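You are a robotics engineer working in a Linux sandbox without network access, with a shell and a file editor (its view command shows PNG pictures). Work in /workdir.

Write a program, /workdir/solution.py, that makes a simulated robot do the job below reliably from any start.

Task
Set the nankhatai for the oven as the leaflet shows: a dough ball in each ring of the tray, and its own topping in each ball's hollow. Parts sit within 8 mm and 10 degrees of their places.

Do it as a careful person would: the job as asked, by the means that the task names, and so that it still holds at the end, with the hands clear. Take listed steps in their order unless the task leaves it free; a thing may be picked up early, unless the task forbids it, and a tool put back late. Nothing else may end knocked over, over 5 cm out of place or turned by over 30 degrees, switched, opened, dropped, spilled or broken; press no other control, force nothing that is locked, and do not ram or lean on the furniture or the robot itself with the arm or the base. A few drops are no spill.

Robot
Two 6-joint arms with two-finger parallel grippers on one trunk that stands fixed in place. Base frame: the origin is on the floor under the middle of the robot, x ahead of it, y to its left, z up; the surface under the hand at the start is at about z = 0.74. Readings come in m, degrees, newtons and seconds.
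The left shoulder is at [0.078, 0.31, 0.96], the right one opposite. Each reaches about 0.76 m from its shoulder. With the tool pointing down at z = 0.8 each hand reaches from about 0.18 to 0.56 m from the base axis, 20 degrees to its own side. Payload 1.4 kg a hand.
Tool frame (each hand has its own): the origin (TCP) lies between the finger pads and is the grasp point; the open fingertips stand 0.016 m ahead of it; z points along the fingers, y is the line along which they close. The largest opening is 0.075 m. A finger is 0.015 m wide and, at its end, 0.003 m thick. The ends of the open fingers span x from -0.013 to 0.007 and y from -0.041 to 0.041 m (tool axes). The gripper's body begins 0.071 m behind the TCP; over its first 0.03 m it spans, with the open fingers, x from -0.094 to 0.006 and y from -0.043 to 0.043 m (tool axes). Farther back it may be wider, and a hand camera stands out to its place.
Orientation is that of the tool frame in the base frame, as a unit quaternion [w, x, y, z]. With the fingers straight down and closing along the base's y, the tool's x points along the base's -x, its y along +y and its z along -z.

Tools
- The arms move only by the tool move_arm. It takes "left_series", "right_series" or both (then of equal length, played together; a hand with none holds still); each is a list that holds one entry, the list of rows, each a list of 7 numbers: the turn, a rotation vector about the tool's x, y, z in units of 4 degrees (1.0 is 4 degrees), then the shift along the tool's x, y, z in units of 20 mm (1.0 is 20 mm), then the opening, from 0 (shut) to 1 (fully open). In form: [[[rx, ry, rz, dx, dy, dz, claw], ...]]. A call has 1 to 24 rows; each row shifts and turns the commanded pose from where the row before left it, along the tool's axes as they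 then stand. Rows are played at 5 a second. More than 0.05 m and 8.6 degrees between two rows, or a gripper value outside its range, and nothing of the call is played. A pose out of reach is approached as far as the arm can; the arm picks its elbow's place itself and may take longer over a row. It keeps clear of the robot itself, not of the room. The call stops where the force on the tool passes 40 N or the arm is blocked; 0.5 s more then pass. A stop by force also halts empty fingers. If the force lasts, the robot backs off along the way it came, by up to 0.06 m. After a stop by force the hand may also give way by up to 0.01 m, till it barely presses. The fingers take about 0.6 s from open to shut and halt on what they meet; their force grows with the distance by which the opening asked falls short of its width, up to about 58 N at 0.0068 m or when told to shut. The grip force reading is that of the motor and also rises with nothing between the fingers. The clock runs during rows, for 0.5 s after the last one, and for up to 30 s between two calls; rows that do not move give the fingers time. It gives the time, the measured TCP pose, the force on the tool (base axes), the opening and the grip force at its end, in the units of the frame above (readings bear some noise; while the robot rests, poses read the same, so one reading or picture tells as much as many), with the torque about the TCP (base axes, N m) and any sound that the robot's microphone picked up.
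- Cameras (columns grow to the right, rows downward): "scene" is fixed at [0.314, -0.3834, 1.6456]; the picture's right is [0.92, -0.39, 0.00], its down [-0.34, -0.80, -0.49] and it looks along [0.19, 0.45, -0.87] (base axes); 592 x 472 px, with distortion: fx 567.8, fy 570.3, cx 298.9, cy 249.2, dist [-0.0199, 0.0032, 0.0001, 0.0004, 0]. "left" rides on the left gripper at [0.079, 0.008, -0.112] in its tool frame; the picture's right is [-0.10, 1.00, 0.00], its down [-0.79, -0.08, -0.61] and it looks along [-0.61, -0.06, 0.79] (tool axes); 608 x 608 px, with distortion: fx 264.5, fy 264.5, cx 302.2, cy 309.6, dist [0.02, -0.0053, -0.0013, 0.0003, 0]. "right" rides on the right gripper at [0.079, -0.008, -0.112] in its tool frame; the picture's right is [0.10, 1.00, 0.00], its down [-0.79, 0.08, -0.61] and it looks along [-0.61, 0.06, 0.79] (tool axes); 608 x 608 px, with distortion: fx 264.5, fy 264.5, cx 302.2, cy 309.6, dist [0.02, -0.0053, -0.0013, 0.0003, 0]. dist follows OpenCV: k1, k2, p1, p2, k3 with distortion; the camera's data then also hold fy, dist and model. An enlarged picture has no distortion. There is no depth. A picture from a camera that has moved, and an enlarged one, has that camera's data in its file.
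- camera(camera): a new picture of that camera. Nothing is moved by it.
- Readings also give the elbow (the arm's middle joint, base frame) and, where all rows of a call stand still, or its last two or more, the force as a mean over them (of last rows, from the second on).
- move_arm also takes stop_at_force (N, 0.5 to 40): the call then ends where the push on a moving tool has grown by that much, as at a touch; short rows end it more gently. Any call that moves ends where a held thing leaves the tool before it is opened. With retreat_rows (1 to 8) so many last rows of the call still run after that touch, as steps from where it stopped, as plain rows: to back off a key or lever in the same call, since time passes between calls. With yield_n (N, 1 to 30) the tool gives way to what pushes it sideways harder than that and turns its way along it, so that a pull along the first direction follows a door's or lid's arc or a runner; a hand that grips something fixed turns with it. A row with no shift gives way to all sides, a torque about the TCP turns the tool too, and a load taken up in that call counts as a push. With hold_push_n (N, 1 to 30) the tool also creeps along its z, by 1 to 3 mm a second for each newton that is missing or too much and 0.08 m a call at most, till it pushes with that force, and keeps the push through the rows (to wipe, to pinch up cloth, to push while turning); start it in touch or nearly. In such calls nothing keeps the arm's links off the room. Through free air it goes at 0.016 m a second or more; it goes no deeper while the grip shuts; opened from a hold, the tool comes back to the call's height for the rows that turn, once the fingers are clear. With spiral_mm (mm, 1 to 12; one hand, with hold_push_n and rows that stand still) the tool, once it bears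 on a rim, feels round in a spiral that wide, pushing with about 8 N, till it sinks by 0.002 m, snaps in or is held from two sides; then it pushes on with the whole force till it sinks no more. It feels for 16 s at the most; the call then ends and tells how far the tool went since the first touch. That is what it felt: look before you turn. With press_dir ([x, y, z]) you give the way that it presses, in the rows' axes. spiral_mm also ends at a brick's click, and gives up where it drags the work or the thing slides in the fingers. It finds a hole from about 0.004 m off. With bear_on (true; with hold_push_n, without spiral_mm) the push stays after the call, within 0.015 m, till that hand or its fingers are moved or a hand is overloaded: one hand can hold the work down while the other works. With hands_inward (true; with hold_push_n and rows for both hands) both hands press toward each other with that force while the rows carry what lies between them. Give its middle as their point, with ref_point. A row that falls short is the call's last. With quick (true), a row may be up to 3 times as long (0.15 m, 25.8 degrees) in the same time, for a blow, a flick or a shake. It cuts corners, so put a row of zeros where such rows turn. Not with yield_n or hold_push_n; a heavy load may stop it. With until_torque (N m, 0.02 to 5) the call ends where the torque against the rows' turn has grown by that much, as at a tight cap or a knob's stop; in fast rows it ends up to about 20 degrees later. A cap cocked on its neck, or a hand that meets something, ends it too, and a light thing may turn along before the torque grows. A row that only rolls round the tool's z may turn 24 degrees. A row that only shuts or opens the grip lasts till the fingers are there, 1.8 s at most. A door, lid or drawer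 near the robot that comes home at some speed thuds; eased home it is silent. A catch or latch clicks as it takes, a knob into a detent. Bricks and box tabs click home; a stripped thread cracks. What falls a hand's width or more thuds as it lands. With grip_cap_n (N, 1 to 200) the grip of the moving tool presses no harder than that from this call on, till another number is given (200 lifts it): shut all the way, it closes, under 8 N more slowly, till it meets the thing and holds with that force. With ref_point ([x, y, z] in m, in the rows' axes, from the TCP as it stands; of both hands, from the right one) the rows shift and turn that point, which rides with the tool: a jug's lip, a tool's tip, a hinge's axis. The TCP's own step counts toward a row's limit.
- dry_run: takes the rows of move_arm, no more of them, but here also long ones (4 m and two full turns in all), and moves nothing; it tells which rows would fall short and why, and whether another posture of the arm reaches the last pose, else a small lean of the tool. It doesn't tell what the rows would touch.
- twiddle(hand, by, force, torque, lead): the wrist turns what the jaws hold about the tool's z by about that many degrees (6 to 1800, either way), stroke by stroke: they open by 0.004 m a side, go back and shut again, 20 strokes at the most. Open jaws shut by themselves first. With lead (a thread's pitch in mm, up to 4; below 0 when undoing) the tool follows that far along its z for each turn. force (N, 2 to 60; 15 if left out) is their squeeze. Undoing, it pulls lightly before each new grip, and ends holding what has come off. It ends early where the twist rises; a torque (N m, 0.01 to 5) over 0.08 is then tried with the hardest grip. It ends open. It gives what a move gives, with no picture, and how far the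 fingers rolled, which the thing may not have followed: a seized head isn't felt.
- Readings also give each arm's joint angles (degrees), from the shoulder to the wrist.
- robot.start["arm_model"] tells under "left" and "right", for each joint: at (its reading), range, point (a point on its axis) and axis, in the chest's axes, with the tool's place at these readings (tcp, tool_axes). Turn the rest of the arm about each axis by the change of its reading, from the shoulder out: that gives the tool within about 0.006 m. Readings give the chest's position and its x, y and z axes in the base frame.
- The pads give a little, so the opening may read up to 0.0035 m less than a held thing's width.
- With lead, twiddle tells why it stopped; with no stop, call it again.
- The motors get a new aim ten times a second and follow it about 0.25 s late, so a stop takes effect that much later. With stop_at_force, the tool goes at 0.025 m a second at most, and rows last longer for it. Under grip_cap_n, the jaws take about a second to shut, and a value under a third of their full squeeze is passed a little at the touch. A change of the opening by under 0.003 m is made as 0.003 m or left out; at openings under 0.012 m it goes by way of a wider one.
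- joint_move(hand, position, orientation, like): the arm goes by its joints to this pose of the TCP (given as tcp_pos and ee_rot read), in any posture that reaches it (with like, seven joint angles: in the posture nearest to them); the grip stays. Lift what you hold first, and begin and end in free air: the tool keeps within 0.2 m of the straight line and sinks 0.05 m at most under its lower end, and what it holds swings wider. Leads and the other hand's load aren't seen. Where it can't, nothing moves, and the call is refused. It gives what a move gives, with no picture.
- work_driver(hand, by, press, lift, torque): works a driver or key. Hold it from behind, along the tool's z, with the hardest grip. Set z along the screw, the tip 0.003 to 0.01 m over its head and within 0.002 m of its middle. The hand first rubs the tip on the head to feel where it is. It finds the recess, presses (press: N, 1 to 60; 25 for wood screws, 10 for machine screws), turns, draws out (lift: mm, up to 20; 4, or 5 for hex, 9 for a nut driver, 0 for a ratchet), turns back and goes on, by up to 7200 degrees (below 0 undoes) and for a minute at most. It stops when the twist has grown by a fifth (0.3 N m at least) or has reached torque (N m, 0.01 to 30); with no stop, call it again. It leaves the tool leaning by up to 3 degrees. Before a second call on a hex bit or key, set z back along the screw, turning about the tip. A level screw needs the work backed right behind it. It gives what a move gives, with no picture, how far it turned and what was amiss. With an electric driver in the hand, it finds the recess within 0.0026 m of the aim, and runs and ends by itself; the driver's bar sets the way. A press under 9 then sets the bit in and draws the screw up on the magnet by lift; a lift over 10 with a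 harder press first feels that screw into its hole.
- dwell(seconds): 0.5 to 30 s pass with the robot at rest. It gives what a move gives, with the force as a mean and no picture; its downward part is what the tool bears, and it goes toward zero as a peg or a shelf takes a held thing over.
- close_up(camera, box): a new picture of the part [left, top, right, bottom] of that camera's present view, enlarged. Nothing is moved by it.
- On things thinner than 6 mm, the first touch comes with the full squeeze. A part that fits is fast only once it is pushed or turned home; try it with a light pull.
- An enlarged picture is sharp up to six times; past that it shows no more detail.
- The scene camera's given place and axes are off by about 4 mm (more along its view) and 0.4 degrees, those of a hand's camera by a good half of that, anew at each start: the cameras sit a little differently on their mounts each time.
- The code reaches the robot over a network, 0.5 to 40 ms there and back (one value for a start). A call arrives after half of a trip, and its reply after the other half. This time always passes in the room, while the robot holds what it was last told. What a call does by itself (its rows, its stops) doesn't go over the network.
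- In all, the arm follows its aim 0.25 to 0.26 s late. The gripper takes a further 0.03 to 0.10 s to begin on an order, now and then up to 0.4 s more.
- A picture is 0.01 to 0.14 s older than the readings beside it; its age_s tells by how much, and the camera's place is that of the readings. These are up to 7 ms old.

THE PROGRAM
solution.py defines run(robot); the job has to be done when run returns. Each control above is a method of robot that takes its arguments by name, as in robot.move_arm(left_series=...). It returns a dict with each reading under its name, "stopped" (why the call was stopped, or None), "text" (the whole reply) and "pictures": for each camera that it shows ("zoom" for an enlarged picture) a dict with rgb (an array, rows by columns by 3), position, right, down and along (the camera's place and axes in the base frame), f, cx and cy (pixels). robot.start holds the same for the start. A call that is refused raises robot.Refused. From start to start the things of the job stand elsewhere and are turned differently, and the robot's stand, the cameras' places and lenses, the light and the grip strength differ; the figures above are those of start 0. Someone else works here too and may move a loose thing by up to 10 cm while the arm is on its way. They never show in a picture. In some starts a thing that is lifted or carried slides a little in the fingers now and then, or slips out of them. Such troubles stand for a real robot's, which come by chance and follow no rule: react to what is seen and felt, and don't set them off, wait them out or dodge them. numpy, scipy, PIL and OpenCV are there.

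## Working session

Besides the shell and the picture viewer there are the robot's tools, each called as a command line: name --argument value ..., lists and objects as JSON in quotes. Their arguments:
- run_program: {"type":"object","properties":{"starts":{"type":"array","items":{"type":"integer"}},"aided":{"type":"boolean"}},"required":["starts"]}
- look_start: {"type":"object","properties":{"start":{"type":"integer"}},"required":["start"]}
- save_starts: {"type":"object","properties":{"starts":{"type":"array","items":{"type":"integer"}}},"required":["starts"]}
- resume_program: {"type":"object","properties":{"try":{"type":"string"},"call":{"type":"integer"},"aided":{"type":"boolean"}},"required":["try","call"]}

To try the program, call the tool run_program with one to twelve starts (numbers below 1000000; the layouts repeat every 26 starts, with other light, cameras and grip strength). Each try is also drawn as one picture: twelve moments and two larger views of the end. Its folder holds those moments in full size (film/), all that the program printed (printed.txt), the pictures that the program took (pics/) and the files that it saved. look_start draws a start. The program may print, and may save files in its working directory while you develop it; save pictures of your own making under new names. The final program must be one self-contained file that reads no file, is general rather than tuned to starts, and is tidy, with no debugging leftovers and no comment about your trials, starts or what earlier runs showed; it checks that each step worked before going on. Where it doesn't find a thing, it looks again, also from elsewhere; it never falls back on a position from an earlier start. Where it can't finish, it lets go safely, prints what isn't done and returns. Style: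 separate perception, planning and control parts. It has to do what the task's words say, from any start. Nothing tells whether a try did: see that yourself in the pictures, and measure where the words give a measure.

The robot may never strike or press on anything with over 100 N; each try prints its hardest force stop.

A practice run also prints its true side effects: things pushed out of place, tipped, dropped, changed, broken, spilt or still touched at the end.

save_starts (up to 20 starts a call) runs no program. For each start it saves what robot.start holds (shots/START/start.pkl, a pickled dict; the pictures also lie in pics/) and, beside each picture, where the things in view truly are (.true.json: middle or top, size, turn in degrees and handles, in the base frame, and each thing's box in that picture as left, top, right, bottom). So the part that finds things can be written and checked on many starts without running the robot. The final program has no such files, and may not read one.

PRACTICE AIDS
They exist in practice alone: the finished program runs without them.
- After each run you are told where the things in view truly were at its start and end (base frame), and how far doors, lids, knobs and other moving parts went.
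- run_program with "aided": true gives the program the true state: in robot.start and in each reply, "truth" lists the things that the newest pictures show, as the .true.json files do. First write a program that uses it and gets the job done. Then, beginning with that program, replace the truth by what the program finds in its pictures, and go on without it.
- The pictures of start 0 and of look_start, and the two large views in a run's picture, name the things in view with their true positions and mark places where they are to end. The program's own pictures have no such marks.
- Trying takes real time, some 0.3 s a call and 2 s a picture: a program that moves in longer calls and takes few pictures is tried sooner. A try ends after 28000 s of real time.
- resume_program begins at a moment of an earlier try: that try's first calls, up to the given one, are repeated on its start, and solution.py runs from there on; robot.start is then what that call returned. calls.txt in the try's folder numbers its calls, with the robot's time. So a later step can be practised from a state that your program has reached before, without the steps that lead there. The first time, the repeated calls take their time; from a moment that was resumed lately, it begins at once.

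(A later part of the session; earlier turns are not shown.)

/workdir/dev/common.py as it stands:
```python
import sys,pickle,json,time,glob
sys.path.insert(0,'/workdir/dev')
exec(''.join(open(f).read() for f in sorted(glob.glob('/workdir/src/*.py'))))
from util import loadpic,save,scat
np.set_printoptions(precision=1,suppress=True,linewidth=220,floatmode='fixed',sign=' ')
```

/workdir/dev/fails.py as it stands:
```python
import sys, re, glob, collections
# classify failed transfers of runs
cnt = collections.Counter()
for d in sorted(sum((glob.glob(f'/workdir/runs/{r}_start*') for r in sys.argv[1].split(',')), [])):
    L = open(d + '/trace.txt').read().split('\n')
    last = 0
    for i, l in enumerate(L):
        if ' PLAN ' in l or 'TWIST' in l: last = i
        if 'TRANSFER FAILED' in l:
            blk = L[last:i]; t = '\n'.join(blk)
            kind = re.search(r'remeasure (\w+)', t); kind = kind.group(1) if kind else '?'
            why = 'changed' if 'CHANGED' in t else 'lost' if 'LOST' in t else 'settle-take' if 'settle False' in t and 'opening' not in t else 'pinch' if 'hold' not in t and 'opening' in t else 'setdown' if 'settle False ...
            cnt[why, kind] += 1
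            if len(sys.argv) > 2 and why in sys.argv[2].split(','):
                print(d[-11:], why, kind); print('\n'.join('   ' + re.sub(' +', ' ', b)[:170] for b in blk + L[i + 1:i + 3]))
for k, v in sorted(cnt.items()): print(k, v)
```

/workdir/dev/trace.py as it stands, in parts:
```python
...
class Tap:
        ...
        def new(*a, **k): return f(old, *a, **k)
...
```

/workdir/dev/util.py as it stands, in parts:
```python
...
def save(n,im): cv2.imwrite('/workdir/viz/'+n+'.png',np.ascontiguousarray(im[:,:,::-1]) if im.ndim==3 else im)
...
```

```bash
cd /workdir; cat src/b_shapes.py; cat src/f_plan.py; ls runs/037_start177/pics | sed -n 150,175p
```

```text
# ======================================================================================
# Known shapes, and what the leaflet asks for
# ======================================================================================

TABLE_Z, LINER_Z, BOARD_Z, RIM_Z, CLUTTER_Z = 0.740, 0.744, 0.748, 0.753, 0.785
TRAY_SIZE, FLOOR_SIZE, LINER_SIZE = np.array([[0.29, 0.24], [0.278, 0.228], [0.2644, 0.2152]])
RING_RADIUS = 0.0249
# Ring centres in the tray's frame, far row first; x runs along the rows, to the right.
RINGS = np.array([[0.08505 * column, 0.06805 * row, 0.0] for row in (1, 0, -1) for column in (-1, 0, 1)])
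# The leaflet's steps: what goes into which row. Nuts lie along the row, narrow end to the right.
ROWS = {"cardamom": 0, "rose": 1, "cocoa": 2, "almond": 0, "cherry": 1, "pistachio": 2}
MOST_SHIFT, MOST_TURN = 8 * MM, 10 * DEG


@dataclass(eq=False)
class Shape:
    """A part as a stack of level rings round its middle, right way up; x points to a nut's narrow end."""

    rings: np.ndarray           # ring, corner, coordinate
    is_round: bool
    grip_axes: list             # lines along which it can be pinched: direction, angle it may be off by, risk
    squeeze: float              # by how much the fingers fall short of its width to hold it without a dent
    softness: float = 1e-4      # by what share a grip may change its width
    most_grip: float = 15.0     # newtons with which it may be carried

    def __post_init__(self):
        self.corners = self.rings.reshape(-1, 3)
        self.radius = length(self.corners).max()
        self.height = np.ptp(self.corners[:, 2])
        levels, areas = self.rings.mean(1), self.rings[..., :2].var(1).sum(1)
        self.centre_of_mass = np.average(levels, 0, areas * np.convolve(np.diff(levels[:, 2]), [1, 1]))
        closed = np.concatenate([self.rings[:1] * [0, 0, 1], self.rings, self.rings[-1:] * [0, 0, 1]])
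        closed = np.concatenate([closed, closed[:, :1]], 1)
        self.skin = cv2.resize(closed, (20 * int(self.radius / MM), 24 * len(closed))).reshape(-1, 3)
        self.dots = np.vstack([self.corners, self.skin[::len(self.skin) // 200 | 1]])


def turned_rings(profile, corners):
    spokes = heading(np.linspace(0, 2 * np.pi, corners, endpoint=False))
    return MM * np.array([radius * spokes + z * UP for radius, z in profile])


def nut_rings(size, taper):
    x, y, _ = heading(np.linspace(0, 2 * np.pi, 20, endpoint=False)).T
    y = y * (1 - taper * x)
    levels = [(0.54, -1), (0.868, -0.69), (1, -0.19), (0.932, 0.4), (0.652, 0.836), (0.24, 1)]
    return MM * np.array(size) / 2 * [np.column_stack([s * x, s * y / y.max(), z + 0 * x]) for s, z in levels]


def nut_axes(lengthwise_risk):
    return [(axis, 8 * DEG, risk) for axis, risk in zip(np.eye(3), (lengthwise_risk, 0.0, 0.0))]


ALL_ROUND = [(axis, 4 * DEG, 0.0) for axis in heading(np.linspace(0, np.pi, 24, endpoint=False))]
ROUND_THE_WAIST = [(axis, 4 * DEG, 0.15) for axis in turn(0, DEG * np.array([22, 45, 68, 112, 135, 158])) @ UP]
BALL = Shape(turned_rings([(17, -8.5), (19.7, -6.7), (20.7, -2.65), (20.3, 2.35), (18.5, 6.4), (15.9, 8.5),
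                           (12.5, 5.5)], 48), True, ALL_ROUND, 3.3 * MM, 0.035)
HOLLOW_FLOOR = 5.5 * MM * UP
CHERRY = Shape(turned_rings([(6.9, -7), (9, -3.95), (9, 1.05), (6.35, 5.55), (2.25, 7)], 24),
               True, ALL_ROUND + 4 * [(UP, 4 * DEG, 0.0)], 1.05 * MM, most_grip=5.0)
# The cherry's two sharp edges: radius, height, and how steeply the faces on either side of it look up.
CHERRY_CREASES = [(6.9 * MM, -7 * MM, -90 * DEG, -35 * DEG), (6.35 * MM, 5.55 * MM, 30 * DEG, 71 * DEG)]
ALMOND = Shape(nut_rings((23.4, 13.85, 8.9), 0.28), False, nut_axes(0.1), 1.5 * MM)
PISTACHIO = Shape(nut_rings((20.2, 11.45, 10.0), 0.105), False, 4 * nut_axes(0.55) + ROUND_THE_WAIST, 1.3 * MM)
SHAPES = {"cardamom": BALL, "rose": BALL, "cocoa": BALL, "almond": ALMOND, "cherry": CHERRY, "pistachio": PISTACHIO}

# Each material's colours, as a stretch of (log red/green, log green/blue) counted from the liner's.
TINTS = {"liner": [(-0.01, -0.02), (0.03, 0.04)], "wood": [(0.04, -0.02), (0.15, 0.18)],
         "grey": [(-0.14, -0.27), (-0.04, -0.11)], "blue": [(-0.47, -0.55), (-0.32, -0.47)],
         "cardamom": [(-0.10, 0.05), (0.03, 0.30)], "rose": [(0.17, -0.30), (0.36, -0.29)],
         "cocoa": [(0.13, -0.11), (0.30, 0.12)], "almond": [(0.29, 0.12), (0.39, 0.40)],
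         "cherry": [(0.60, -0.20), (1.60, -0.33)], "pistachio": [(-0.17, 0.36), (-0.27, 0.75)]}
BROWNS = {"almond", "cocoa"}    # their colours overlap, so size tells them apart


def same_colour(name):
    return BROWNS if name in BROWNS else {name}

# ======================================================================================
# Planning
# ======================================================================================

# A finger's outline in the tool's x and z, from the camera side round its end to the far side.
FINGER_OUTLINE = MM * np.array([
    [7, -60], [7, -40], [7, -25], [7, -12], [7, -4], [7, 2], [7, 6], [7, 10], [6.5, 13], [5.5, 16], [2.7, 16],
    [0, 16], [-2.7, 16], [-5.5, 16], [-8, 13.7], [-10.5, 11.3], [-13, 9], [-15.5, 5.5], [-18, 2], [-22, -5],
    [-24.5, -9.5], [-27, -14], [-30.5, -20], [-34, -26], [-38.5, -34], [-43, -42], [-54, -60]])
HAND_BODY = np.vstack([
    np.column_stack(combinations([-0.094], np.linspace(-0.045, 0.045, 5), [-0.052])),
    np.column_stack(combinations(np.linspace(-0.094, 0.006, 6), np.linspace(-0.045, 0.045, 5), [-0.071])),
    np.column_stack(combinations([-0.1, 0.012], [-0.05, 0.0, 0.05], [-0.105])),
    np.column_stack(combinations([0.03, 0.06, 0.08, 0.1], [-0.024, 0.0, 0.024], [-0.1])),
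    np.column_stack(combinations([0.1], [-0.024, 0.0, 0.024], [-0.125])),
    np.column_stack(combinations([-0.11, 0.02], [-0.065, 0.065], [-0.19]))])
GLIMPSE_CLEARANCE, TRAVEL_CLEARANCE = 16 * MM, 12 * MM


def finger_points(*openings):
    """Points on both faces of both fingers at these openings (numbers or arrays), in the tool's frame."""
    x, z = FINGER_OUTLINE.T
    thickness = np.interp(z, MM * np.array([-70, 0, 16]), MM * np.array([8, 5.5, 3]))
    faces = [side * (np.asarray(opening)[..., None] / 2 + face * thickness)
             for opening in openings for side in (-1, 1) for face in (0, 1)]
    return np.concatenate([np.stack(np.broadcast_arrays(x, y, z), -1) for y in faces], -2)


def hand_points(opening, load=NO_LOAD):
    return np.vstack([finger_points(opening), HAND_BODY, load])


def in_workspace(poses):
    """Whether the hand stays clear of the trunk, of the leaflet behind the tray and of what lies beside the table."""
    x, y, z = np.moveaxis(apply(poses, HAND_BODY), -1, 0)
    return ((x < MOST_X - 5 * MM + 0.25 * (z - TABLE_Z)) & (x > LEAST_X) & (y > -0.46)).all(-1)


def travel_effort(model, joints, poses):
    return abs(model.joints_for(poses) - joints).max(-1)


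def viewpoints(model, target, distances, terrain, rng, load=NO_LOAD, count=5000):
    """Poses that the arm can safely take with a target in plain view of its camera."""
    azimuth = bearing(target - model.foot)
    rotations = hand_rotation(azimuth + DEG * np.clip(rng.normal(0, 50, count), -105, 105),
                              DEG * rng.uniform(-28, 44, count), DEG * rng.uniform(-15, 15, count))
    rays = turn(1, -DEG * rng.uniform(2, 36, count)) @ turn(0, DEG * rng.normal(0, 15, count)) @ UP
    seen = model.mount[:3, 3] + rays * rng.uniform(*distances, (count, 1))
    poses = frame(rotations, target - (rotations @ seen[..., None])[..., 0])
    poses = poses[(model.reach_margin(poses) > 4 * DEG) & in_workspace(poses)]
    return poses[terrain.clearance(poses, hand_points(OPEN, load), 15 * MM) > GLIMPSE_CLEARANCE]


def share_in_sight(model, poses, centre, radius, opening=OPEN, load=NO_LOAD):
    """The share of a level circle that the camera sees from each pose."""
    spokes = heading(np.linspace(0, 2 * np.pi, 16, endpoint=False))
    circle = centre + radius * np.vstack([spokes, spokes[::2] / 2])
    return in_sight(model.mount, apply(inverse(poses), circle), opening, load).mean(-1)


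def plan_overview(model, joints, centre, radius, terrain, rng, opening=OPEN, load=NO_LOAD):
    """A pose from which the camera looks down on a patch of the table, or None."""
    poses = viewpoints(model, centre, (max(0.15, 1.4 * radius), 0.45), terrain, rng, load)
    if not len(poses):
        return None
    way = apply(poses, model.mount[:3, 3]) - centre
    merit = (6 * share_in_sight(model, poses, centre, radius, opening, load) + 2 * unit(way)[:, 2] - 2 * length(way)
             - 0.15 * travel_effort(model, joints, poses))
    return poses[merit.argmax()]


def plan_close_look(model, joints, part, earlier, world, rng):
    """A pose for a close look at a part, from another side than the earlier directions, or None."""
    target = part.centre
    poses = viewpoints(model, target, (0.12, 0.27), world.terrain(), rng)
    eyes = apply(poses, model.mount[:3, 3])
    good = (share_in_sight(model, poses, target, 0.028) == 1) & world.terrain(part).is_visible(part, eyes)
    if not good.any():
        return None
    poses, way = poses[good], eyes[good] - target
    if earlier:
        novelty = np.minimum(np.arccos(np.clip(unit(way) @ np.array(earlier).T, -1, 1)).min(1), 60 * DEG)
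    else:
        novelty = np.minimum(np.arcsin(unit(way)[:, 2]), 70 * DEG)
    return poses[(novelty - 2.5 * length(way) - 0.2 * travel_effort(model, joints, poses)).argmax()]


def plan_calibration_view(model, joints, tray, terrain, rng, count=6000):
    """A working posture unlike those sighted so far from which the camera sees most of the rings, or None."""
    tips = np.column_stack([rng.uniform(0.27, 0.64, count), -model.sign * rng.uniform(-0.15, 0.55, count),
                            rng.uniform(0.81, 0.88, count) + (0.04 if len(model.sightings) < 2 else 0)])
    rotations = hand_rotation(bearing(tips - model.foot) + DEG * np.clip(rng.normal(0, 50, count), -100, 100),
                              DEG * rng.uniform(-25, 42, count), DEG * rng.uniform(-12, 12, count))
    poses = frame(rotations, tips - rotations @ FINGERTIP)
    poses = poses[(model.reach_margin(poses) > DEG * (20 if len(model.sightings) < 3 else 6)) & in_workspace(poses)]
    poses = poses[terrain.clearance(poses, hand_points(OPEN), 15 * MM) > GLIMPSE_CLEARANCE]
    rings = apply(tray, RINGS)
    way = apply(poses, model.mount[:3, 3])[:, None] - rings
    sharp = way[..., 2] / length(way) ** 2 > 1.25
    seen = (in_sight(model.mount, apply(inverse(poses), rings)) & sharp).sum(1)
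    poses = poses[seen >= min(seen.max(initial=0), 8 if len(model.sightings) < 2 else 5)]
    if not len(poses):
        return None
    done = np.array([sighting[0] for sighting in model.sightings] or [joints])
    novelty = length((model.joints_for(poses)[:, None] - done) * [2, 1, 1, 1, 1, 0.5]).min(1)
    return poses[(np.minimum(novelty, 1.5) - 0.15 * travel_effort(model, joints, poses)).argmax()]


def eased(steps):
    """Shares of a way, from the first step to the last, that start and end gently."""
    share = np.arange(1, steps + 1) / steps
    return 0.3 * share + 0.7 * share * share * (3 - 2 * share)


def plan_travel(model, start, goal, terrain, points, detour):
    """Joints along a way between two poses that keeps `points` of the tool's frame off the terrain and the trunk."""
    first, last = model.joints_for(start), model.joints_for(goal)
    extent = difference(start, goal)
    strides = length(extent[:3]) / 0.026, length(extent[3:]) / (5 * DEG), abs(last - first).max() / (5.5 * DEG)
    steps = int(np.ceil(max(2, *strides)))
    poses = model.tool_pose(first + (last - first) * eased(steps)[:, None], 0.0)
    nearest = apply(poses, HAND_BODY)[..., 0].min(1)
    needs = np.zeros((steps, 3))
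    needs[:, 0] = min(LEAST_X, nearest[0], nearest[-1]) - nearest + 0.03 * detour
    needs[:, 2] = TRAVEL_CLEARANCE - terrain.clearance(poses, points, 15 * MM) + 0.03 * detour
    apart = abs(np.arange(steps)[:, None] - np.arange(steps))
    offsets = np.maximum((needs - 5 * MM * np.maximum(apart - 1, 0)[..., None]).max(1), 0)
    return model.joints_for(np.concatenate([shifted(poses, offsets), goal[None]]))


def plan_glide(model, start, goal, play, stride=6 * MM):
    """Joints along the straight way between two poses."""
    extent = difference(start, goal)
    steps = int(np.ceil(max(1, length(extent[:3]) / stride, length(extent[3:]) / (2 * DEG))))
    return model.joints_for(np.array([nudged(start, share * extent) for share in eased(steps)]), play)
1085_zoom.png
1087_left.json
1087_left.png
1088_zoom.json
1088_zoom.png
1089_zoom.json
1089_zoom.png
108_zoom.json
108_zoom.png
1091_left.json
1091_left.png
1092_zoom.json
1092_zoom.png
1093_zoom.json
1093_zoom.png
1095_left.json
1095_left.png
1096_zoom.json
1096_zoom.png
1097_zoom.json
1097_zoom.png
1099_left.json
1099_left.png
1100_zoom.json
1100_zoom.png
1101_zoom.json
```

```bash
cd /workdir; python - <<'EOF'
from PIL import Image
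import glob,os
fs=sorted(glob.glob('runs/037_start177/pics/*.png'),key=lambda f:int(os.path.basename(f).split('_')[0]))
fs=[f for f in fs if 396<=int(os.path.basename(f).split('_')[0])<=407 or 462<=int(os.path.basename(f).split('_')[0])<=468]
print(fs)
W=Image.new('RGB',(4*400,((len(fs)+3)//4)*400))
for i,f in enumerate(fs): W.paste(Image.open(f).convert('RGB').resize((400,400)),((i%4)*400,(i//4)*400))
W.save('viz/a.png')
EOF
```

```text
['runs/037_start177/pics/396_left.png', 'runs/037_start177/pics/397_zoom.png', 'runs/037_start177/pics/399_left.png', 'runs/037_start177/pics/400_zoom.png', 'runs/037_start177/pics/405_zoom.png', 'runs/037_start177/pics/406_left.png', 'runs/037_start177/pics/464_zoom.png', 'runs/037_start177/pics/467_right.png', 'runs/037_start177/pics/468_zoom.png']
```

View /workdir/viz/a.png

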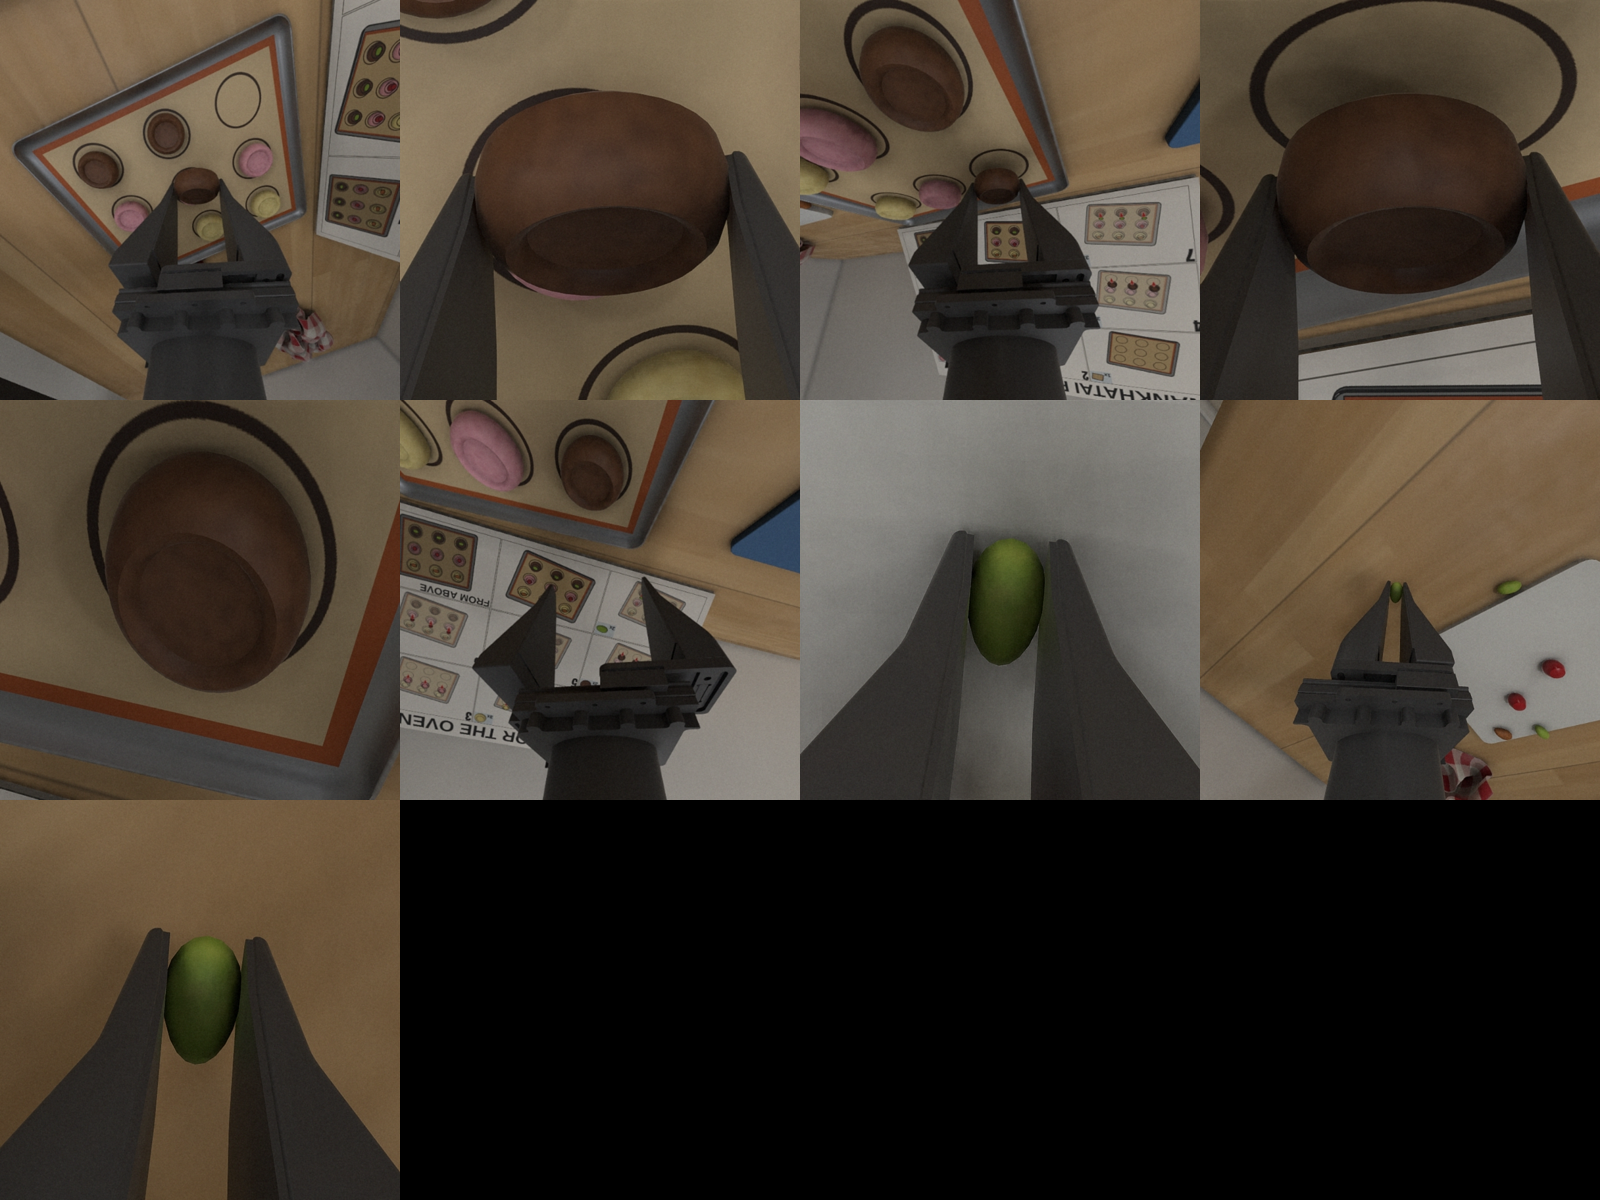

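```bash
cd /workdir/dev; cat t_ns.py; cat t_hold.py | head -40; python t_hold.py $(python t_ns.py 037_start177:397-406 037_start177:463-468)
```

```text
exec(open('common.py').read());exec(open('runlog.py').read())
run,r=sys.argv[1].split(':');lo,hi=map(int,r.split('-'));L=load_log(run)
print(run+':'+','.join(str(e['n']) for e in L['outl'] if lo<=e['n']<=hi))
exec(open('common.py').read());exec(open('runlog.py').read())
ims=[]
def draw(L,e,size=256):
    pic=log_pic(L,e);im=pic.rgb.astype(np.uint8).copy();o=trace_outline(pic,e['kind'],e['guess'])
    im=np.clip(im*1.3,0,255).astype(np.uint8)
    if o:
        for p in pic.project(apply(o.plane,np.column_stack([o.points,0*o.points[:,0]]))): cv2.circle(im,(int(p[0]),int(p[1])),2,(0,255,0),-1)
    if e.get('fits'):
        P=pic.project(apply(e['fits'][-1]['pose'],SHAPES[e['kind']].corners));cv2.polylines(im,[cv2.convexHull(P.astype(np.int32))],True,(0,255,255),1)
    F=pic.project(apply(e['tool'],finger_points(e['opening']))).reshape(4,-1,2)
    for f in F[[0,2]]: cv2.polylines(im,[f.astype(np.int32)],False,(255,0,255),1)
    im=cv2.resize(im,(size,size),interpolation=cv2.INTER_AREA);cv2.putText(im,str(e['n']),(3,14),0,0.5,(255,255,255),1);return im
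for a in sys.argv[1:]:
    run,ns=a.split(':');L=load_log(run)
    for n in ns.split(','): ims.append(draw(L,[e for e in L['outl'] if e['n']==int(n)][0],320))
while len(ims)%4: ims.append(0*ims[0])
save('a',np.vstack([np.hstack(ims[k:k+4]) for k in range(0,len(ims),4)]))
```

View /workdir/viz/a.png

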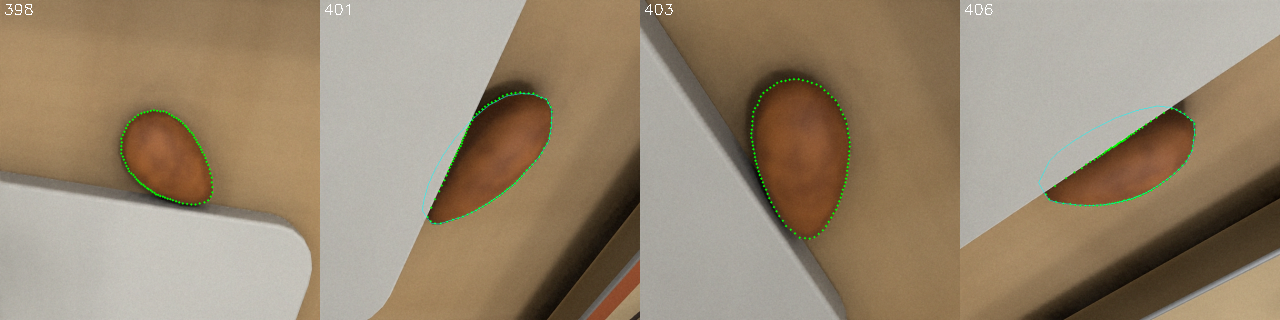

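```bash
cd /workdir; cat src/g_control.py; cat src/a_base.py | sed -n 1,120p
```

```text
# ======================================================================================
# Control
# ======================================================================================

ROW_TURN, ROW_SHIFT, MOST_ROWS = 4 * DEG, 20 * MM, 24
JOINT_FRICTION = DEG * np.array([0.2, 0.7, 0.35, 0.25, 0.28, 0.22])     # by how much a sliding joint trails its aim
LAST_STRETCH = DEG * np.array([0, 1.5, -1.6, 0.95, 0, 0])       # a short way down on which no lifting joint sticks
MOST_DROOP = 2.5 * DEG
DRIVES, OPENINGS = MM * np.array([[5, 10, 80], [0, 10, 80]])    # nearly shut, the fingers outrun their drive
TOUCH = 2.8                 # newtons of upward force that tell that the hand has come down on something
SLIP = "left the tool"      # in the reason for a stop when a held thing seems to slip; on soft things it may be untrue
SHORT = "out of reach"      # in a reply when the arm has only come near a row's pose


class Arm:
    """Moves one arm so that its fingers really get where they are sent, and works its camera."""

    def __init__(self, robot, side):
        self.robot, self.side = robot, side
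        self.model = ArmModel(side)
        self.play = np.zeros(6)             # which side of its gear play each joint lies on
        self.way = np.zeros(6)              # which way each joint was last driven
        self.droop = np.zeros(6)            # reading less aim, apart from friction
        self.adrift = False                 # whether the robot's commanded pose may differ from the aim
        self.claw = 1.0
        self.load = NO_LOAD
        self.cast = None
        self.joints = None
        self._lens = Picture(robot.start["pictures"][side])
        self._read(robot.start)
        self.aim = self.joints

    @property
    def pose(self):
        return self.model.tool_pose(self.joints, self.play)

    @property
    def camera_pose(self):
        return self.model.camera_pose(self.joints, self.play)

    def picture(self):
        return Picture(self.robot.camera(camera=self.side)["pictures"][self.side], self.camera_pose, self.cast)

    def view(self):
        return TableView(self.picture(), self.model.mount, self.opening, self.load)

    def outline(self, kind, centre):
        """The outline of a part that shows near this place in an enlarged picture, or None."""
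        self._lens.pose = self.camera_pose
        pixels = self._lens.project(centre + (SHAPES[kind].radius + 10 * MM) * np.vstack([np.eye(3), -np.eye(3)]))
        middle, size = self._lens.project(centre), self._lens.rgb.shape[0]
        half = np.clip(abs(pixels - middle).max(), size / 12, size / 2)
        middle = np.clip(middle, half, size - half)
        reply = self.robot.close_up(camera=self.side, box=[int(edge) for edge in np.r_[middle - half, middle + half]])
        return trace_outline(Picture(reply["pictures"]["zoom"], self.camera_pose, self.cast), kind, centre)

    def set_opening(self, opening):
        """Sets the fingers in one stroke. Their drive goes by whole millimetres and makes up for any rest with a hard
        squeeze, so it is asked for a little less than a whole number of them."""
        for _ in range(3):
            drives = np.interp(self.opening, OPENINGS, DRIVES) + MM * np.arange(-80, 80)
            drive = drives[abs(np.interp(drives, DRIVES, OPENINGS) - opening).argmin()]
            self.claw = float(np.clip(np.interp(drive + 0.25 * MM, DRIVES, OPENINGS) / OPEN, 0, 1))
            self._send([self.aim])
            if abs(self.opening - opening) < 3 * MM:
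                break

    def travel(self, goal, terrain, opening=None):
        """Goes to a pose over everything on the table, and changes the opening on the way. Whether it got there."""
        points = hand_points(self.opening, self.load)
        if opening is not None:
            self.claw = float(min(opening / OPEN, 1))
            points = np.vstack([points, finger_points(opening)])
        arrived = self._follow(lambda detour: plan_travel(self.model, self.pose, goal, terrain, points, detour))
        if arrived and self.adrift:
            self._anchor()
        return arrived

    def rise(self, terrain):
        """Goes straight up until the hand is free to travel."""
        goal = hover_over(self.pose, terrain, hand_points(self.opening, self.load))
        return self._follow(lambda _: plan_glide(self.model, self.pose, goal, self.play), still=0)

    def settle(self, goal, sideways, above, below):
        """Brings the fingertips down to a pose, again and again until they are within slowly widening bounds."""
        target, droop, high = apply(goal, FINGERTIP), self.droop, np.inf
        for slack in np.linspace(1, 2, 8):
            joints = self.model.joints_for(goal, self.play)
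            if abs(joints[0] - self.joints[0]) < 0.3 * DEG:     # the wrist makes small steps sideways better
                joints[0] = self.joints[0]
            tips = apply(self.model.tool_pose(joints + 1e-4 * np.eye(6) * [0, 1, 1, 1, 1, 0], self.play), FINGERTIP)
            slopes = (tips - tips[0]).T / 1e-4
            steer = np.linalg.pinv(slopes, 0.01)
            joints = joints + steer @ (target - tips[0])
            stretch = LAST_STRETCH - steer @ (slopes @ LAST_STRETCH + 6 * MM * UP)
            path = plan_glide(self.model, self.pose, self.model.tool_pose(joints - stretch, self.play), self.play)
            stop = self._drive([*path[:-1], joints - stretch, joints - stretch, joints - stretch / 2, joints])
            if stop and (len(self.load) or SLIP not in stop):
                break
            miss = apply(self.pose, FINGERTIP) - target
            if length(miss[:2]) < slack * sideways and -below < miss[2] / slack < above:
                return True
            if miss[2] > 3 * MM and miss[2] > 0.8 * high > 2 * MM and self.lift > TOUCH:
                break
            high = miss[2]
        self.droop = droop
        return False

    def _follow(self, plan, still=2):
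        """Drives along a planned way in free air; plans again after a slip, and one detour after another stop."""
        detour = False
        for _ in range(12):
            stop = self._drive(plan(detour), still)
            if not stop:
                return True
            if SLIP not in stop:
                if detour:
                    break
                detour = True
        return False

    def _drive(self, path, still=2):
        """Drives the joint readings along a path, aiming ahead of each by its friction. Gives the reason for a stop."""
        before, aim, aims = self.joints, self.aim, []
        driven = np.zeros(6, bool)
        for joints in path:
            moving = abs(joints - before) > 0.06 * DEG
            self.way = np.where(moving, np.sign(joints - before), self.way)
            lead = JOINT_FRICTION * self.way - self.droop
            aim = np.where(moving, np.clip(joints + lead, *JOINT_LIMITS), aim)
            before, driven = np.where(moving, aim - lead, before), driven | moving
            aims.append(aim)
        stop = self._send(aims + [aim] * still)
        if still and not stop:
            lag = driven * (self.joints - before)
            self.adrift |= abs(lag).max() > 3 * DEG
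            self.droop = np.clip(self.droop + 0.35 * lag, -MOST_DROOP, MOST_DROOP)
        return stop

    def _send(self, aims):
        """Plays the rows that take the commanded pose through these joint aims. Gives the reason for a stop."""
        rows, pose = [], self.model.forward(self.aim)
        for goal in self.model.forward(np.array(aims)):
            extent = difference(pose, goal)
            parts = int(max(length(extent[:3]) / 0.045, length(extent[3:]) / (8 * DEG))) + 1
            for _ in range(parts):
                shift, twist = (extent / parts).reshape(2, 3) @ pose[:3, :3]
                rows.append([*map(float, twist / ROW_TURN), *map(float, shift / ROW_SHIFT), self.claw])
                pose = nudged(pose, extent / parts)
        for first in range(0, len(rows), MOST_ROWS):
            reply = self.robot.move_arm(**{self.side + "_series": [rows[first:first + MOST_ROWS]]})
            self._read(reply)
            if reply["stopped"] or SHORT in reply["text"]:
                self.aim, self.adrift = self.joints - (0 if reply["stopped"] else self.droop), True
                return reply["stopped"] or SHORT
        self.aim = aims[-1]
        return None

    def _anchor(self):
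        """Rows only add to the commanded pose, which a stop changes. This sets it to the aim outright."""
        pose = self.model.forward(self.aim)
        *xyz, w = Rotation.from_matrix(pose[:3, :3]).as_quat().tolist()
        with suppress(self.robot.Refused):
            reply = self.robot.joint_move(hand=self.side, position=pose[:3, 3].tolist(), orientation=[w, *xyz],
                                          like=np.insert(self.aim / DEG, 2, 0).tolist())
            self._read(reply)
            self.adrift = bool(reply["stopped"])

    def _read(self, reply):
        """Takes in a reply; the tool's pose refines the coarsely rounded joint angles."""
        joints = DEG * np.array(reply[self.side + "_joint angles"], float)[[0, 1, 3, 4, 5, 6]]
        w, *xyz = reply[self.side + "_ee_rot"]
        read = frame(Rotation.from_quat([*xyz, w]).as_matrix(), reply[self.side + "_tcp_pos"])
        pose, weights = self.model.forward(joints), np.array([5, 5, 5, 0.8, 0.8, 0.8])
        slopes = (difference(pose, self.model.forward(joints + 1e-4 * np.eye(6))) * weights).T / 1e-4
        joints = joints + np.linalg.solve(slopes.T @ slopes + np.eye(6), slopes.T @ (difference(pose, read) * weights))
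        if self.joints is not None:
            self.play = np.clip(self.play + (joints - self.joints) / GEAR_PLAY, -1, 1)
        self.joints, self.clock, self.lift = joints, reply["clock"], reply[self.side + "_wrist_force"][2]
        self.opening, self.grip_force = reply[self.side + "_grip_width"], reply[self.side + "_grip_force"]
"""Sets nankhatai for the oven: a dough ball in each ring of the tray, then a topping in each hollow.

Parts, in order: geometry and known shapes, arm model, perception, planning, control, the job.
Lengths are in metres and angles in radians; poses are 4 x 4 matrices in the base frame.
"""
from collections import Counter
from contextlib import suppress
from dataclasses import dataclass, replace
from functools import cache

import cv2
import numpy as np
from scipy.linalg import block_diag
from scipy.optimize import least_squares
from scipy.spatial import cKDTree
from scipy.spatial.transform import Rotation

MM = 0.001
DEG = np.pi / 180
UP = np.array([0.0, 0.0, 1.0])


# ======================================================================================
# Geometry
# ======================================================================================

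def turn(axis, angle):
    """Rotation matrices about one coordinate axis."""
    i, j = [(1, 2), (2, 0), (0, 1)][axis]
    matrix = np.zeros(np.shape(angle) + (3, 3))
    matrix[..., axis, axis] = 1
    matrix[..., i, i] = matrix[..., j, j] = np.cos(angle)
    matrix[..., j, i] = np.sin(angle)
    matrix[..., i, j] = -np.sin(angle)
    return matrix


def spin(vector):
    """Rotation matrices of rotation vectors."""
    vector = np.array(vector, float)
    return Rotation.from_rotvec(vector.reshape(-1, 3)).as_matrix().reshape(vector.shape + (3,))


def rotation_between(start, end):
    """Rotation vectors (base axes) that turn the poses `start` into the poses `end`."""
    relative = end[..., :3, :3] @ np.swapaxes(start[..., :3, :3], -1, -2)
    return Rotation.from_matrix(relative.reshape(-1, 3, 3)).as_rotvec().reshape(relative.shape[:-1])


def frame(rotation=np.eye(3), position=(0.0, 0.0, 0.0)):
    pose = np.zeros(np.broadcast_shapes(np.shape(rotation)[:-2], np.shape(position)[:-1]) + (4, 4))
    pose[..., :3, :3], pose[..., :3, 3], pose[..., 3, 3] = rotation, position, 1
    return pose


def inverse(pose):
    back = np.swapaxes(pose[..., :3, :3], -1, -2)
    return frame(back, -(back @ pose[..., :3, 3:])[..., 0])


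def apply(pose, points):
    """Points of a pose's frame in the outer frame: many points for each pose, or one point."""
    points = np.asarray(points, float)
    if points.ndim == 1:
        return pose[..., :3, :3] @ points + pose[..., :3, 3]
    offset = pose[:3, 3] if pose.ndim == 2 else pose[..., None, :3, 3]
    return points @ np.swapaxes(pose[..., :3, :3], -1, -2) + offset


def shifted(pose, offset):
    return frame(pose[..., :3, :3], pose[..., :3, 3] + offset)


def nudged(pose, change):
    """The pose shifted by change[:3] and turned about its own origin by change[3:], in base axes."""
    return frame(spin(change[3:]) @ pose[:3, :3], pose[:3, 3] + change[:3])


def difference(start, end):
    """The six numbers by which `nudged` takes `start` to `end`."""
    return np.concatenate([end[..., :3, 3] - start[..., :3, 3], rotation_between(start, end)], -1)


def length(vectors):
    return np.linalg.norm(vectors, axis=-1)


def unit(vectors):
    return vectors / np.maximum(length(vectors), 1e-12)[..., None]


def heading(angle):
    return np.stack([np.cos(angle), np.sin(angle), np.zeros_like(angle)], -1)


def bearing(vector):
    return np.arctan2(vector[..., 1], vector[..., 0])


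def wrap(angle, period=2 * np.pi):
    return (angle + period / 2) % period - period / 2


def tilt(pose):
    return np.arccos(np.clip(pose[..., 2, 2], -1, 1))


def at_height(eye, point, z):
    """Where the ray from an eye through a point is at this height."""
    return eye + (point - eye) * (z - eye[2]) / (point[2] - eye[2])


def combinations(*values):
    """Every combination of the given values, as one flat array for each argument."""
    return [grid.ravel() for grid in np.meshgrid(*values, indexing="ij")]


def hand_rotation(yaw, pitch, roll=0.0):
    """Fingers down, leaning toward the heading `yaw` by `pitch`; `roll` slopes the closing line."""
    return turn(2, yaw) @ turn(0, roll) @ turn(1, -np.asarray(pitch)) @ np.diag([-1.0, 1.0, -1.0])
```

```bash
cd /workdir; python dev/fails.py 037 2>&1 | cut -c1-200 | tail -50; grep -c "PLAN NONE" runs/03[2-7]_*/trace.txt | grep -v ":0"
```

```text
('changed', 'almond') 2
('changed', 'cherry') 3
('changed', 'cocoa') 2
('changed', 'pistachio') 2
('lost', 'almond') 2
('pinch', 'cherry') 3
('pinch', 'pistachio') 3
runs/032_start128/trace.txt:1
runs/032_start129/trace.txt:3
runs/032_start143/trace.txt:1
runs/032_start147/trace.txt:44
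runs/035_start151/trace.txt:5
runs/035_start153/trace.txt:14
runs/035_start154/trace.txt:1
runs/035_start155/trace.txt:3
runs/036_start169/trace.txt:2
runs/037_start177/trace.txt:73
runs/037_start178/trace.txt:2
runs/037_start179/trace.txt:27
runs/037_start180/trace.txt:1
runs/037_start181/trace.txt:2
runs/037_start182/trace.txt:1
runs/037_start183/trace.txt:3
```

```bash
cd /workdir; for s in 178 179 180 181 182 183; do echo == $s; grep -B2 -A3 "PLAN NONE" runs/037_start$s/trace.txt | grep -v "FREEING None" | sed 's/  */ /g' | cut -c1-150 | head -24; done; echo; grep -n "PLAN NONE" -A6 runs/037_start179/trace.txt | tail -30 | sed 's/  */ /g' | cut -c1-170
```

```text
== 178
[525 984s] opening 30.4 -> 30.0 calls 1 0.9s grip 0.2
[531 997s] inspect almond [ 609.4 152.0 762.5] t0 yaw-109 26 PLACE off [-3.5 4.3 0.0] turn 20.0 ring None
[531 997s] PLAN NONE almond
[531 997s] TWIST -70 ('left', 'y1 p37 r0', 'y-59 p37 r0', 'risk 0.27')
[533 1002s] remeasure cardamom [-0.6 1.3 -1.1] ok 
[534 1005s] settle True calls 1 miss [-0.2 -1.0 1.0] rot [-0.1 0.0 -0.1] elbow 74 F [-3.9, 1.4, 0.6]
--
[574 1083s] inspect cardamom [ 611.5 150.3 752.5] t0 yaw-56 21 PLACE off [ 0.5 1.6 0.0] turn 0.0 ring 2
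[580 1095s] inspect almond [ 609.8 151.2 762.5] t0 yaw-113 31 PLACE off [-1.8 0.9 -0.0] turn 24.5 ring None
[580 1095s] PLAN NONE almond
[580 1095s] TWIST 25 ('left', 'y-33 p35 r0', 'y-9 p35 r0', 'risk 0.23')
[582 1100s] remeasure cardamom [-0.4 0.3 -0.9] ok 
[586 1108s] settle True calls 4 miss [ 0.9 -0.4 2.0] rot [-0.1 -0.2 0.2] elbow 71 F [-4.1, 0.4, 0.8]
== 179
[481 907s] inspect almond [ 618.8 231.5 762.5] t0 yaw-91 18 PLACE off [-0.3 0.7 -0.0] turn 0.7 ring 1
[486 920s] inspect almond [ 621.7 2.4 742.9] t0 yaw109 17 
[486 920s] PLAN NONE almond
[492 940s] inspect almond [ 622.0 2.1 744.5] t0 yaw109 25 
[492 940s] PLAN NONE almond
[519 990s] survey False [[193.0, 191.0], [229.0, 229.0]] pist(449,-70)0.96 pist(422,-37)0.94 cher(541,-36)0.85 cher(490,-136)0.84 cher(513,62)0.83 car
[524 1015s] inspect almond [ 620.5 2.2 744.7] t0 yaw110 19 
[524 1015s] PLAN NONE almond
[529 1029s] inspect almond [ 620.2 1.7 745.1] t0 yaw109 19 
[529 1029s] PLAN NONE almond
[534 1044s] inspect almond [ 620.5 2.6 744.2] t0 yaw109 20 
[534 1044s] PLAN NONE almond
[562 1102s] observe: gone ['pist(449,-70,753)0.96'] new ['pist(449,-70,753)0.92', 'almo(534,89,756)0.74']
[562 1102s] survey False [[192.0, 191.0], [230.0, 230.0]] pist(422,-37)0.94 cher(541,-36)0.85 cher(490,-136)0.84 cher(513,62)0.83 card(621,315)0.92 ca
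--
[585 1167s] observe: gone ['almo(534,89,756)0.74'] new []
[585 1167s] inspect almond [ 533.5 88.9 755.5] GONE 
[585 1167s] PLAN NONE almond
[590 1179s] inspect almond [ 621.6 1.7 744.1] t0 yaw109 21 
[590 1179s] PLAN NONE almond
[595 1196s] inspect almond [ 621.3 2.2 744.7] t0 yaw110 20 
[595 1196s] PLAN NONE almond
[602 1214s] inspect almond [ 622.0 2.4 744.1] t0 yaw109 26 
[602 1214s] PLAN NONE almond
== 180
[431 813s] inspect almond [ 595.6 245.7 762.5] t0 yaw-92 19 PLACE off [-0.6 0.4 -0.0] turn 0.7 ring 0
[438 832s] inspect almond [ 638.5 -157.1 746.2] t71 yaw109 32 
[438 832s] PLAN NONE almond
[438 832s] FREEING ('right', 'w22.1', 'y0 p33 r-0', 'r1.14', '[ 540.0 -150.0 754.5] t71 yaw134', 'risk 1.41')
[440 838s] remeasure almond [ 0.1 -0.2 0.6] ok 
[441 840s] settle True calls 1 miss [-0.2 -0.9 -0.1] rot [-0.4 -0.2 -0.4] elbow 67 F [-5.3, -1.7, 0.9]
== 181
[481 919s] inspect almond [ 620.5 186.3 762.5] t0 yaw-83 20 PLACE off [ 3.0 -1.2 0.0] turn 6.1 ring 1
[487 933s] inspect almond [ 525.0 -195.7 746.5] t71 yaw167 14 
[487 933s] PLAN NONE almond
[487 933s] FREEING ('right', 'w22.5', 'y-90 p-4 r0', 'r0.56', '[ 510.0 -240.0 746.5] t71 yaw167', 'risk 0.67')
[490 944s] remeasure almond [ 2.0 1.0 -0.1] ok 
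[492 948s] settle True calls 2 miss [ 0.3 0.6 -1.1] rot [ 0.3 0.2 0.0] elbow 80 F [-3.2, -1.0, 1.7]
--
[738 1390s] inspect pistachio [ 479.3 182.5 763.0] t0 yaw-89 13 PLACE off [-1.6 0.2 -0.0] turn 0.6 ring 7
[745 1405s] inspect pistachio [ 513.3 33.5 745.6] t98 yaw174 4,12 
[745 1405s] PLAN NONE pistachio
[745 1405s] FREEING ('right', 'w19.8', 'y-85 p-19 r0', 'r1.87', '[510.0 -60.0 753.6] t98 yaw174', 'risk 2.10')
[748 1421s] remeasure pistachio [ 0.7 -0.2 0.4] ok 
[752 1429s] settle True calls 4 miss [-0.3 -0.1 0.1] rot [-0.5 -0.2 0.1] elbow 64 F [-4.8, -2.7, 1.6]
== 182
[606 1171s] opening 24.8 -> 25.0 calls 1 0.9s grip 0.1
[613 1185s] inspect cherry [ 545.2 47.2 760.7] t4 yaw-85 12 PLACE off [ 3.3 4.9 -4.3] turn 3.9 ring None
[613 1185s] PLAN NONE cherry
[620 1206s] inspect cherry [ 542.9 47.5 765.0] t0 yaw0 3,21 PLACE off [ 1.0 5.2 -0.0] turn 0.0 ring 5
[623 1211s] observe: gone [] new ['pist(457,-235,753)0.92']
== 183
[433 831s] observe: gone [] new ['pist(489,-123,753)0.92']
[436 838s] inspect almond [ 607.2 -118.9 746.5] t70 yaw-72 19 
[436 838s] PLAN NONE almond
[441 853s] inspect almond [ 609.2 -118.0 746.5] t68 yaw-72 15 
[441 853s] PLAN almond right w23.4 gap6.0 y18 p33 r10 r1.89 -> ring None [ 480.0 -180.0 754.4] t52 yaw-31 y60 p50 r7 drop 0.8 risk 3.87 1.4s
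--
[487 930s] survey False [[192.0, 192.0], [231.0, 230.0]] pist(446,-286)0.92 pist(610,-270)0.91 almo(406,-148)0.88 cher(418,-182)0.79 cher(493,-266)0.7
[493 958s] inspect almond [ 609.2 -120.5 745.5] t62 yaw-63 22 
[493 958s] PLAN NONE almond
[493 958s] FREEING ('right', 'w21.1', 'y-0 p29 r0', 'r1.49', '[ 540.0 -180.0 754.5] t62 yaw-38', 'risk 1.73')
[495 965s] remeasure almond [ 0.2 0.5 0.2] ok 
[497 970s] settle True calls 2 miss [ 0.2 0.3 0.9] rot [-0.1 -0.2 -0.2] elbow 55 F [-6.5, -1.5, 0.7]
--
[545 1044s] inspect almond [ 581.9 12.8 762.5] t0 yaw-90 20 PLACE off [-1.9 1.3 0.0] turn 0.3 ring 2
[550 1052s] inspect almond [ 405.2 -146.7 743.9] t0 yaw94 12 
[550 1052s] PLAN NONE almond
[550 1052s] FREEING ('right', 'w23.3', 'y0 p5 r-0', 'r1.79', '[ 360.0 -150.0 744.5] t0 yaw69', 'risk 1.89')
[552 1059s] remeasure almond [ 0.1 1.3 0.6] ok 
[553 1062s] settle True calls 1 miss [-0.6 0.7 0.1] rot [-0.2 0.2 0.1] elbow 101 F [-3.2, -2.1, 0.7]

244:[664 1384s] PLAN NONE almond
245-[664 1384s] FREEING None
246-[669 1396s] inspect almond [ 622.3 1.3 743.7] t0 yaw109 19 
247:[669 1396s] PLAN NONE almond
248-[669 1396s] FREEING None
249-[674 1411s] inspect almond [ 621.7 3.4 744.9] t0 yaw110 25 
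250:[674 1411s] PLAN NONE almond
251-[674 1411s] FREEING None
252-[680 1430s] inspect almond [ 621.6 2.8 744.3] t0 yaw110 22 
253:[680 1430s] PLAN NONE almond
254-[680 1430s] FREEING None
255-[685 1443s] inspect almond [ 621.9 2.2 744.4] t0 yaw109 27 
256-[712 1492s] observe: gone [] new ['almo(581,-268,753)0.64']
257-[712 1492s] survey False [[192.0, 190.0], [229.0, 230.0]] pist(422,-37)0.94 cher(541,-36)0.85 cher(490,-136)0.84 cher(513,62)0.83 card(621,315)0.92 card(619,231)0.92 
258-[714 1515s] no outline almond [ 580.6 -267.6 752.5]
259-[717 1519s] no outline almond [ 580.6 -267.6 752.5]
--
451:[1189 2376s] PLAN NONE almond
452-[1189 2376s] FREEING None
453-[1195 2393s] inspect almond [ 621.7 2.4 744.2] t0 yaw110 25 
454:[1195 2393s] PLAN NONE almond
455-[1195 2393s] FREEING None
456-[1200 2407s] inspect almond [ 622.7 1.8 744.5] t0 yaw109 21 
457:[1200 2407s] PLAN NONE almond
458-[1200 2407s] FREEING ('right', 'w23.1', 'y10 p45 r0', 'r1.81', '[540.0 -0.0 752.5] t0 yaw109', 'risk 2.09')
459-[1204 2422s] remeasure almond [-0.6 1.3 -0.6] ok 
460-[1206 2426s] settle True calls 2 miss [ 0.7 0.8 -0.6] rot [ 0.5 -0.3 0.1] elbow 57 F [-4.2, -3.4, 1.2]
461-[1207 2427s] opening 21.6 -> 22.3 calls 1 1.0s grip 2.2
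462-[1208 2427s] no outline almond [ 621.8 4.6 743.8]
463-[1208 2427s] hold [ 0.0 0.0 0.0] [ 0.0 0.0 0.0] w22.3/2.2N t0 
```

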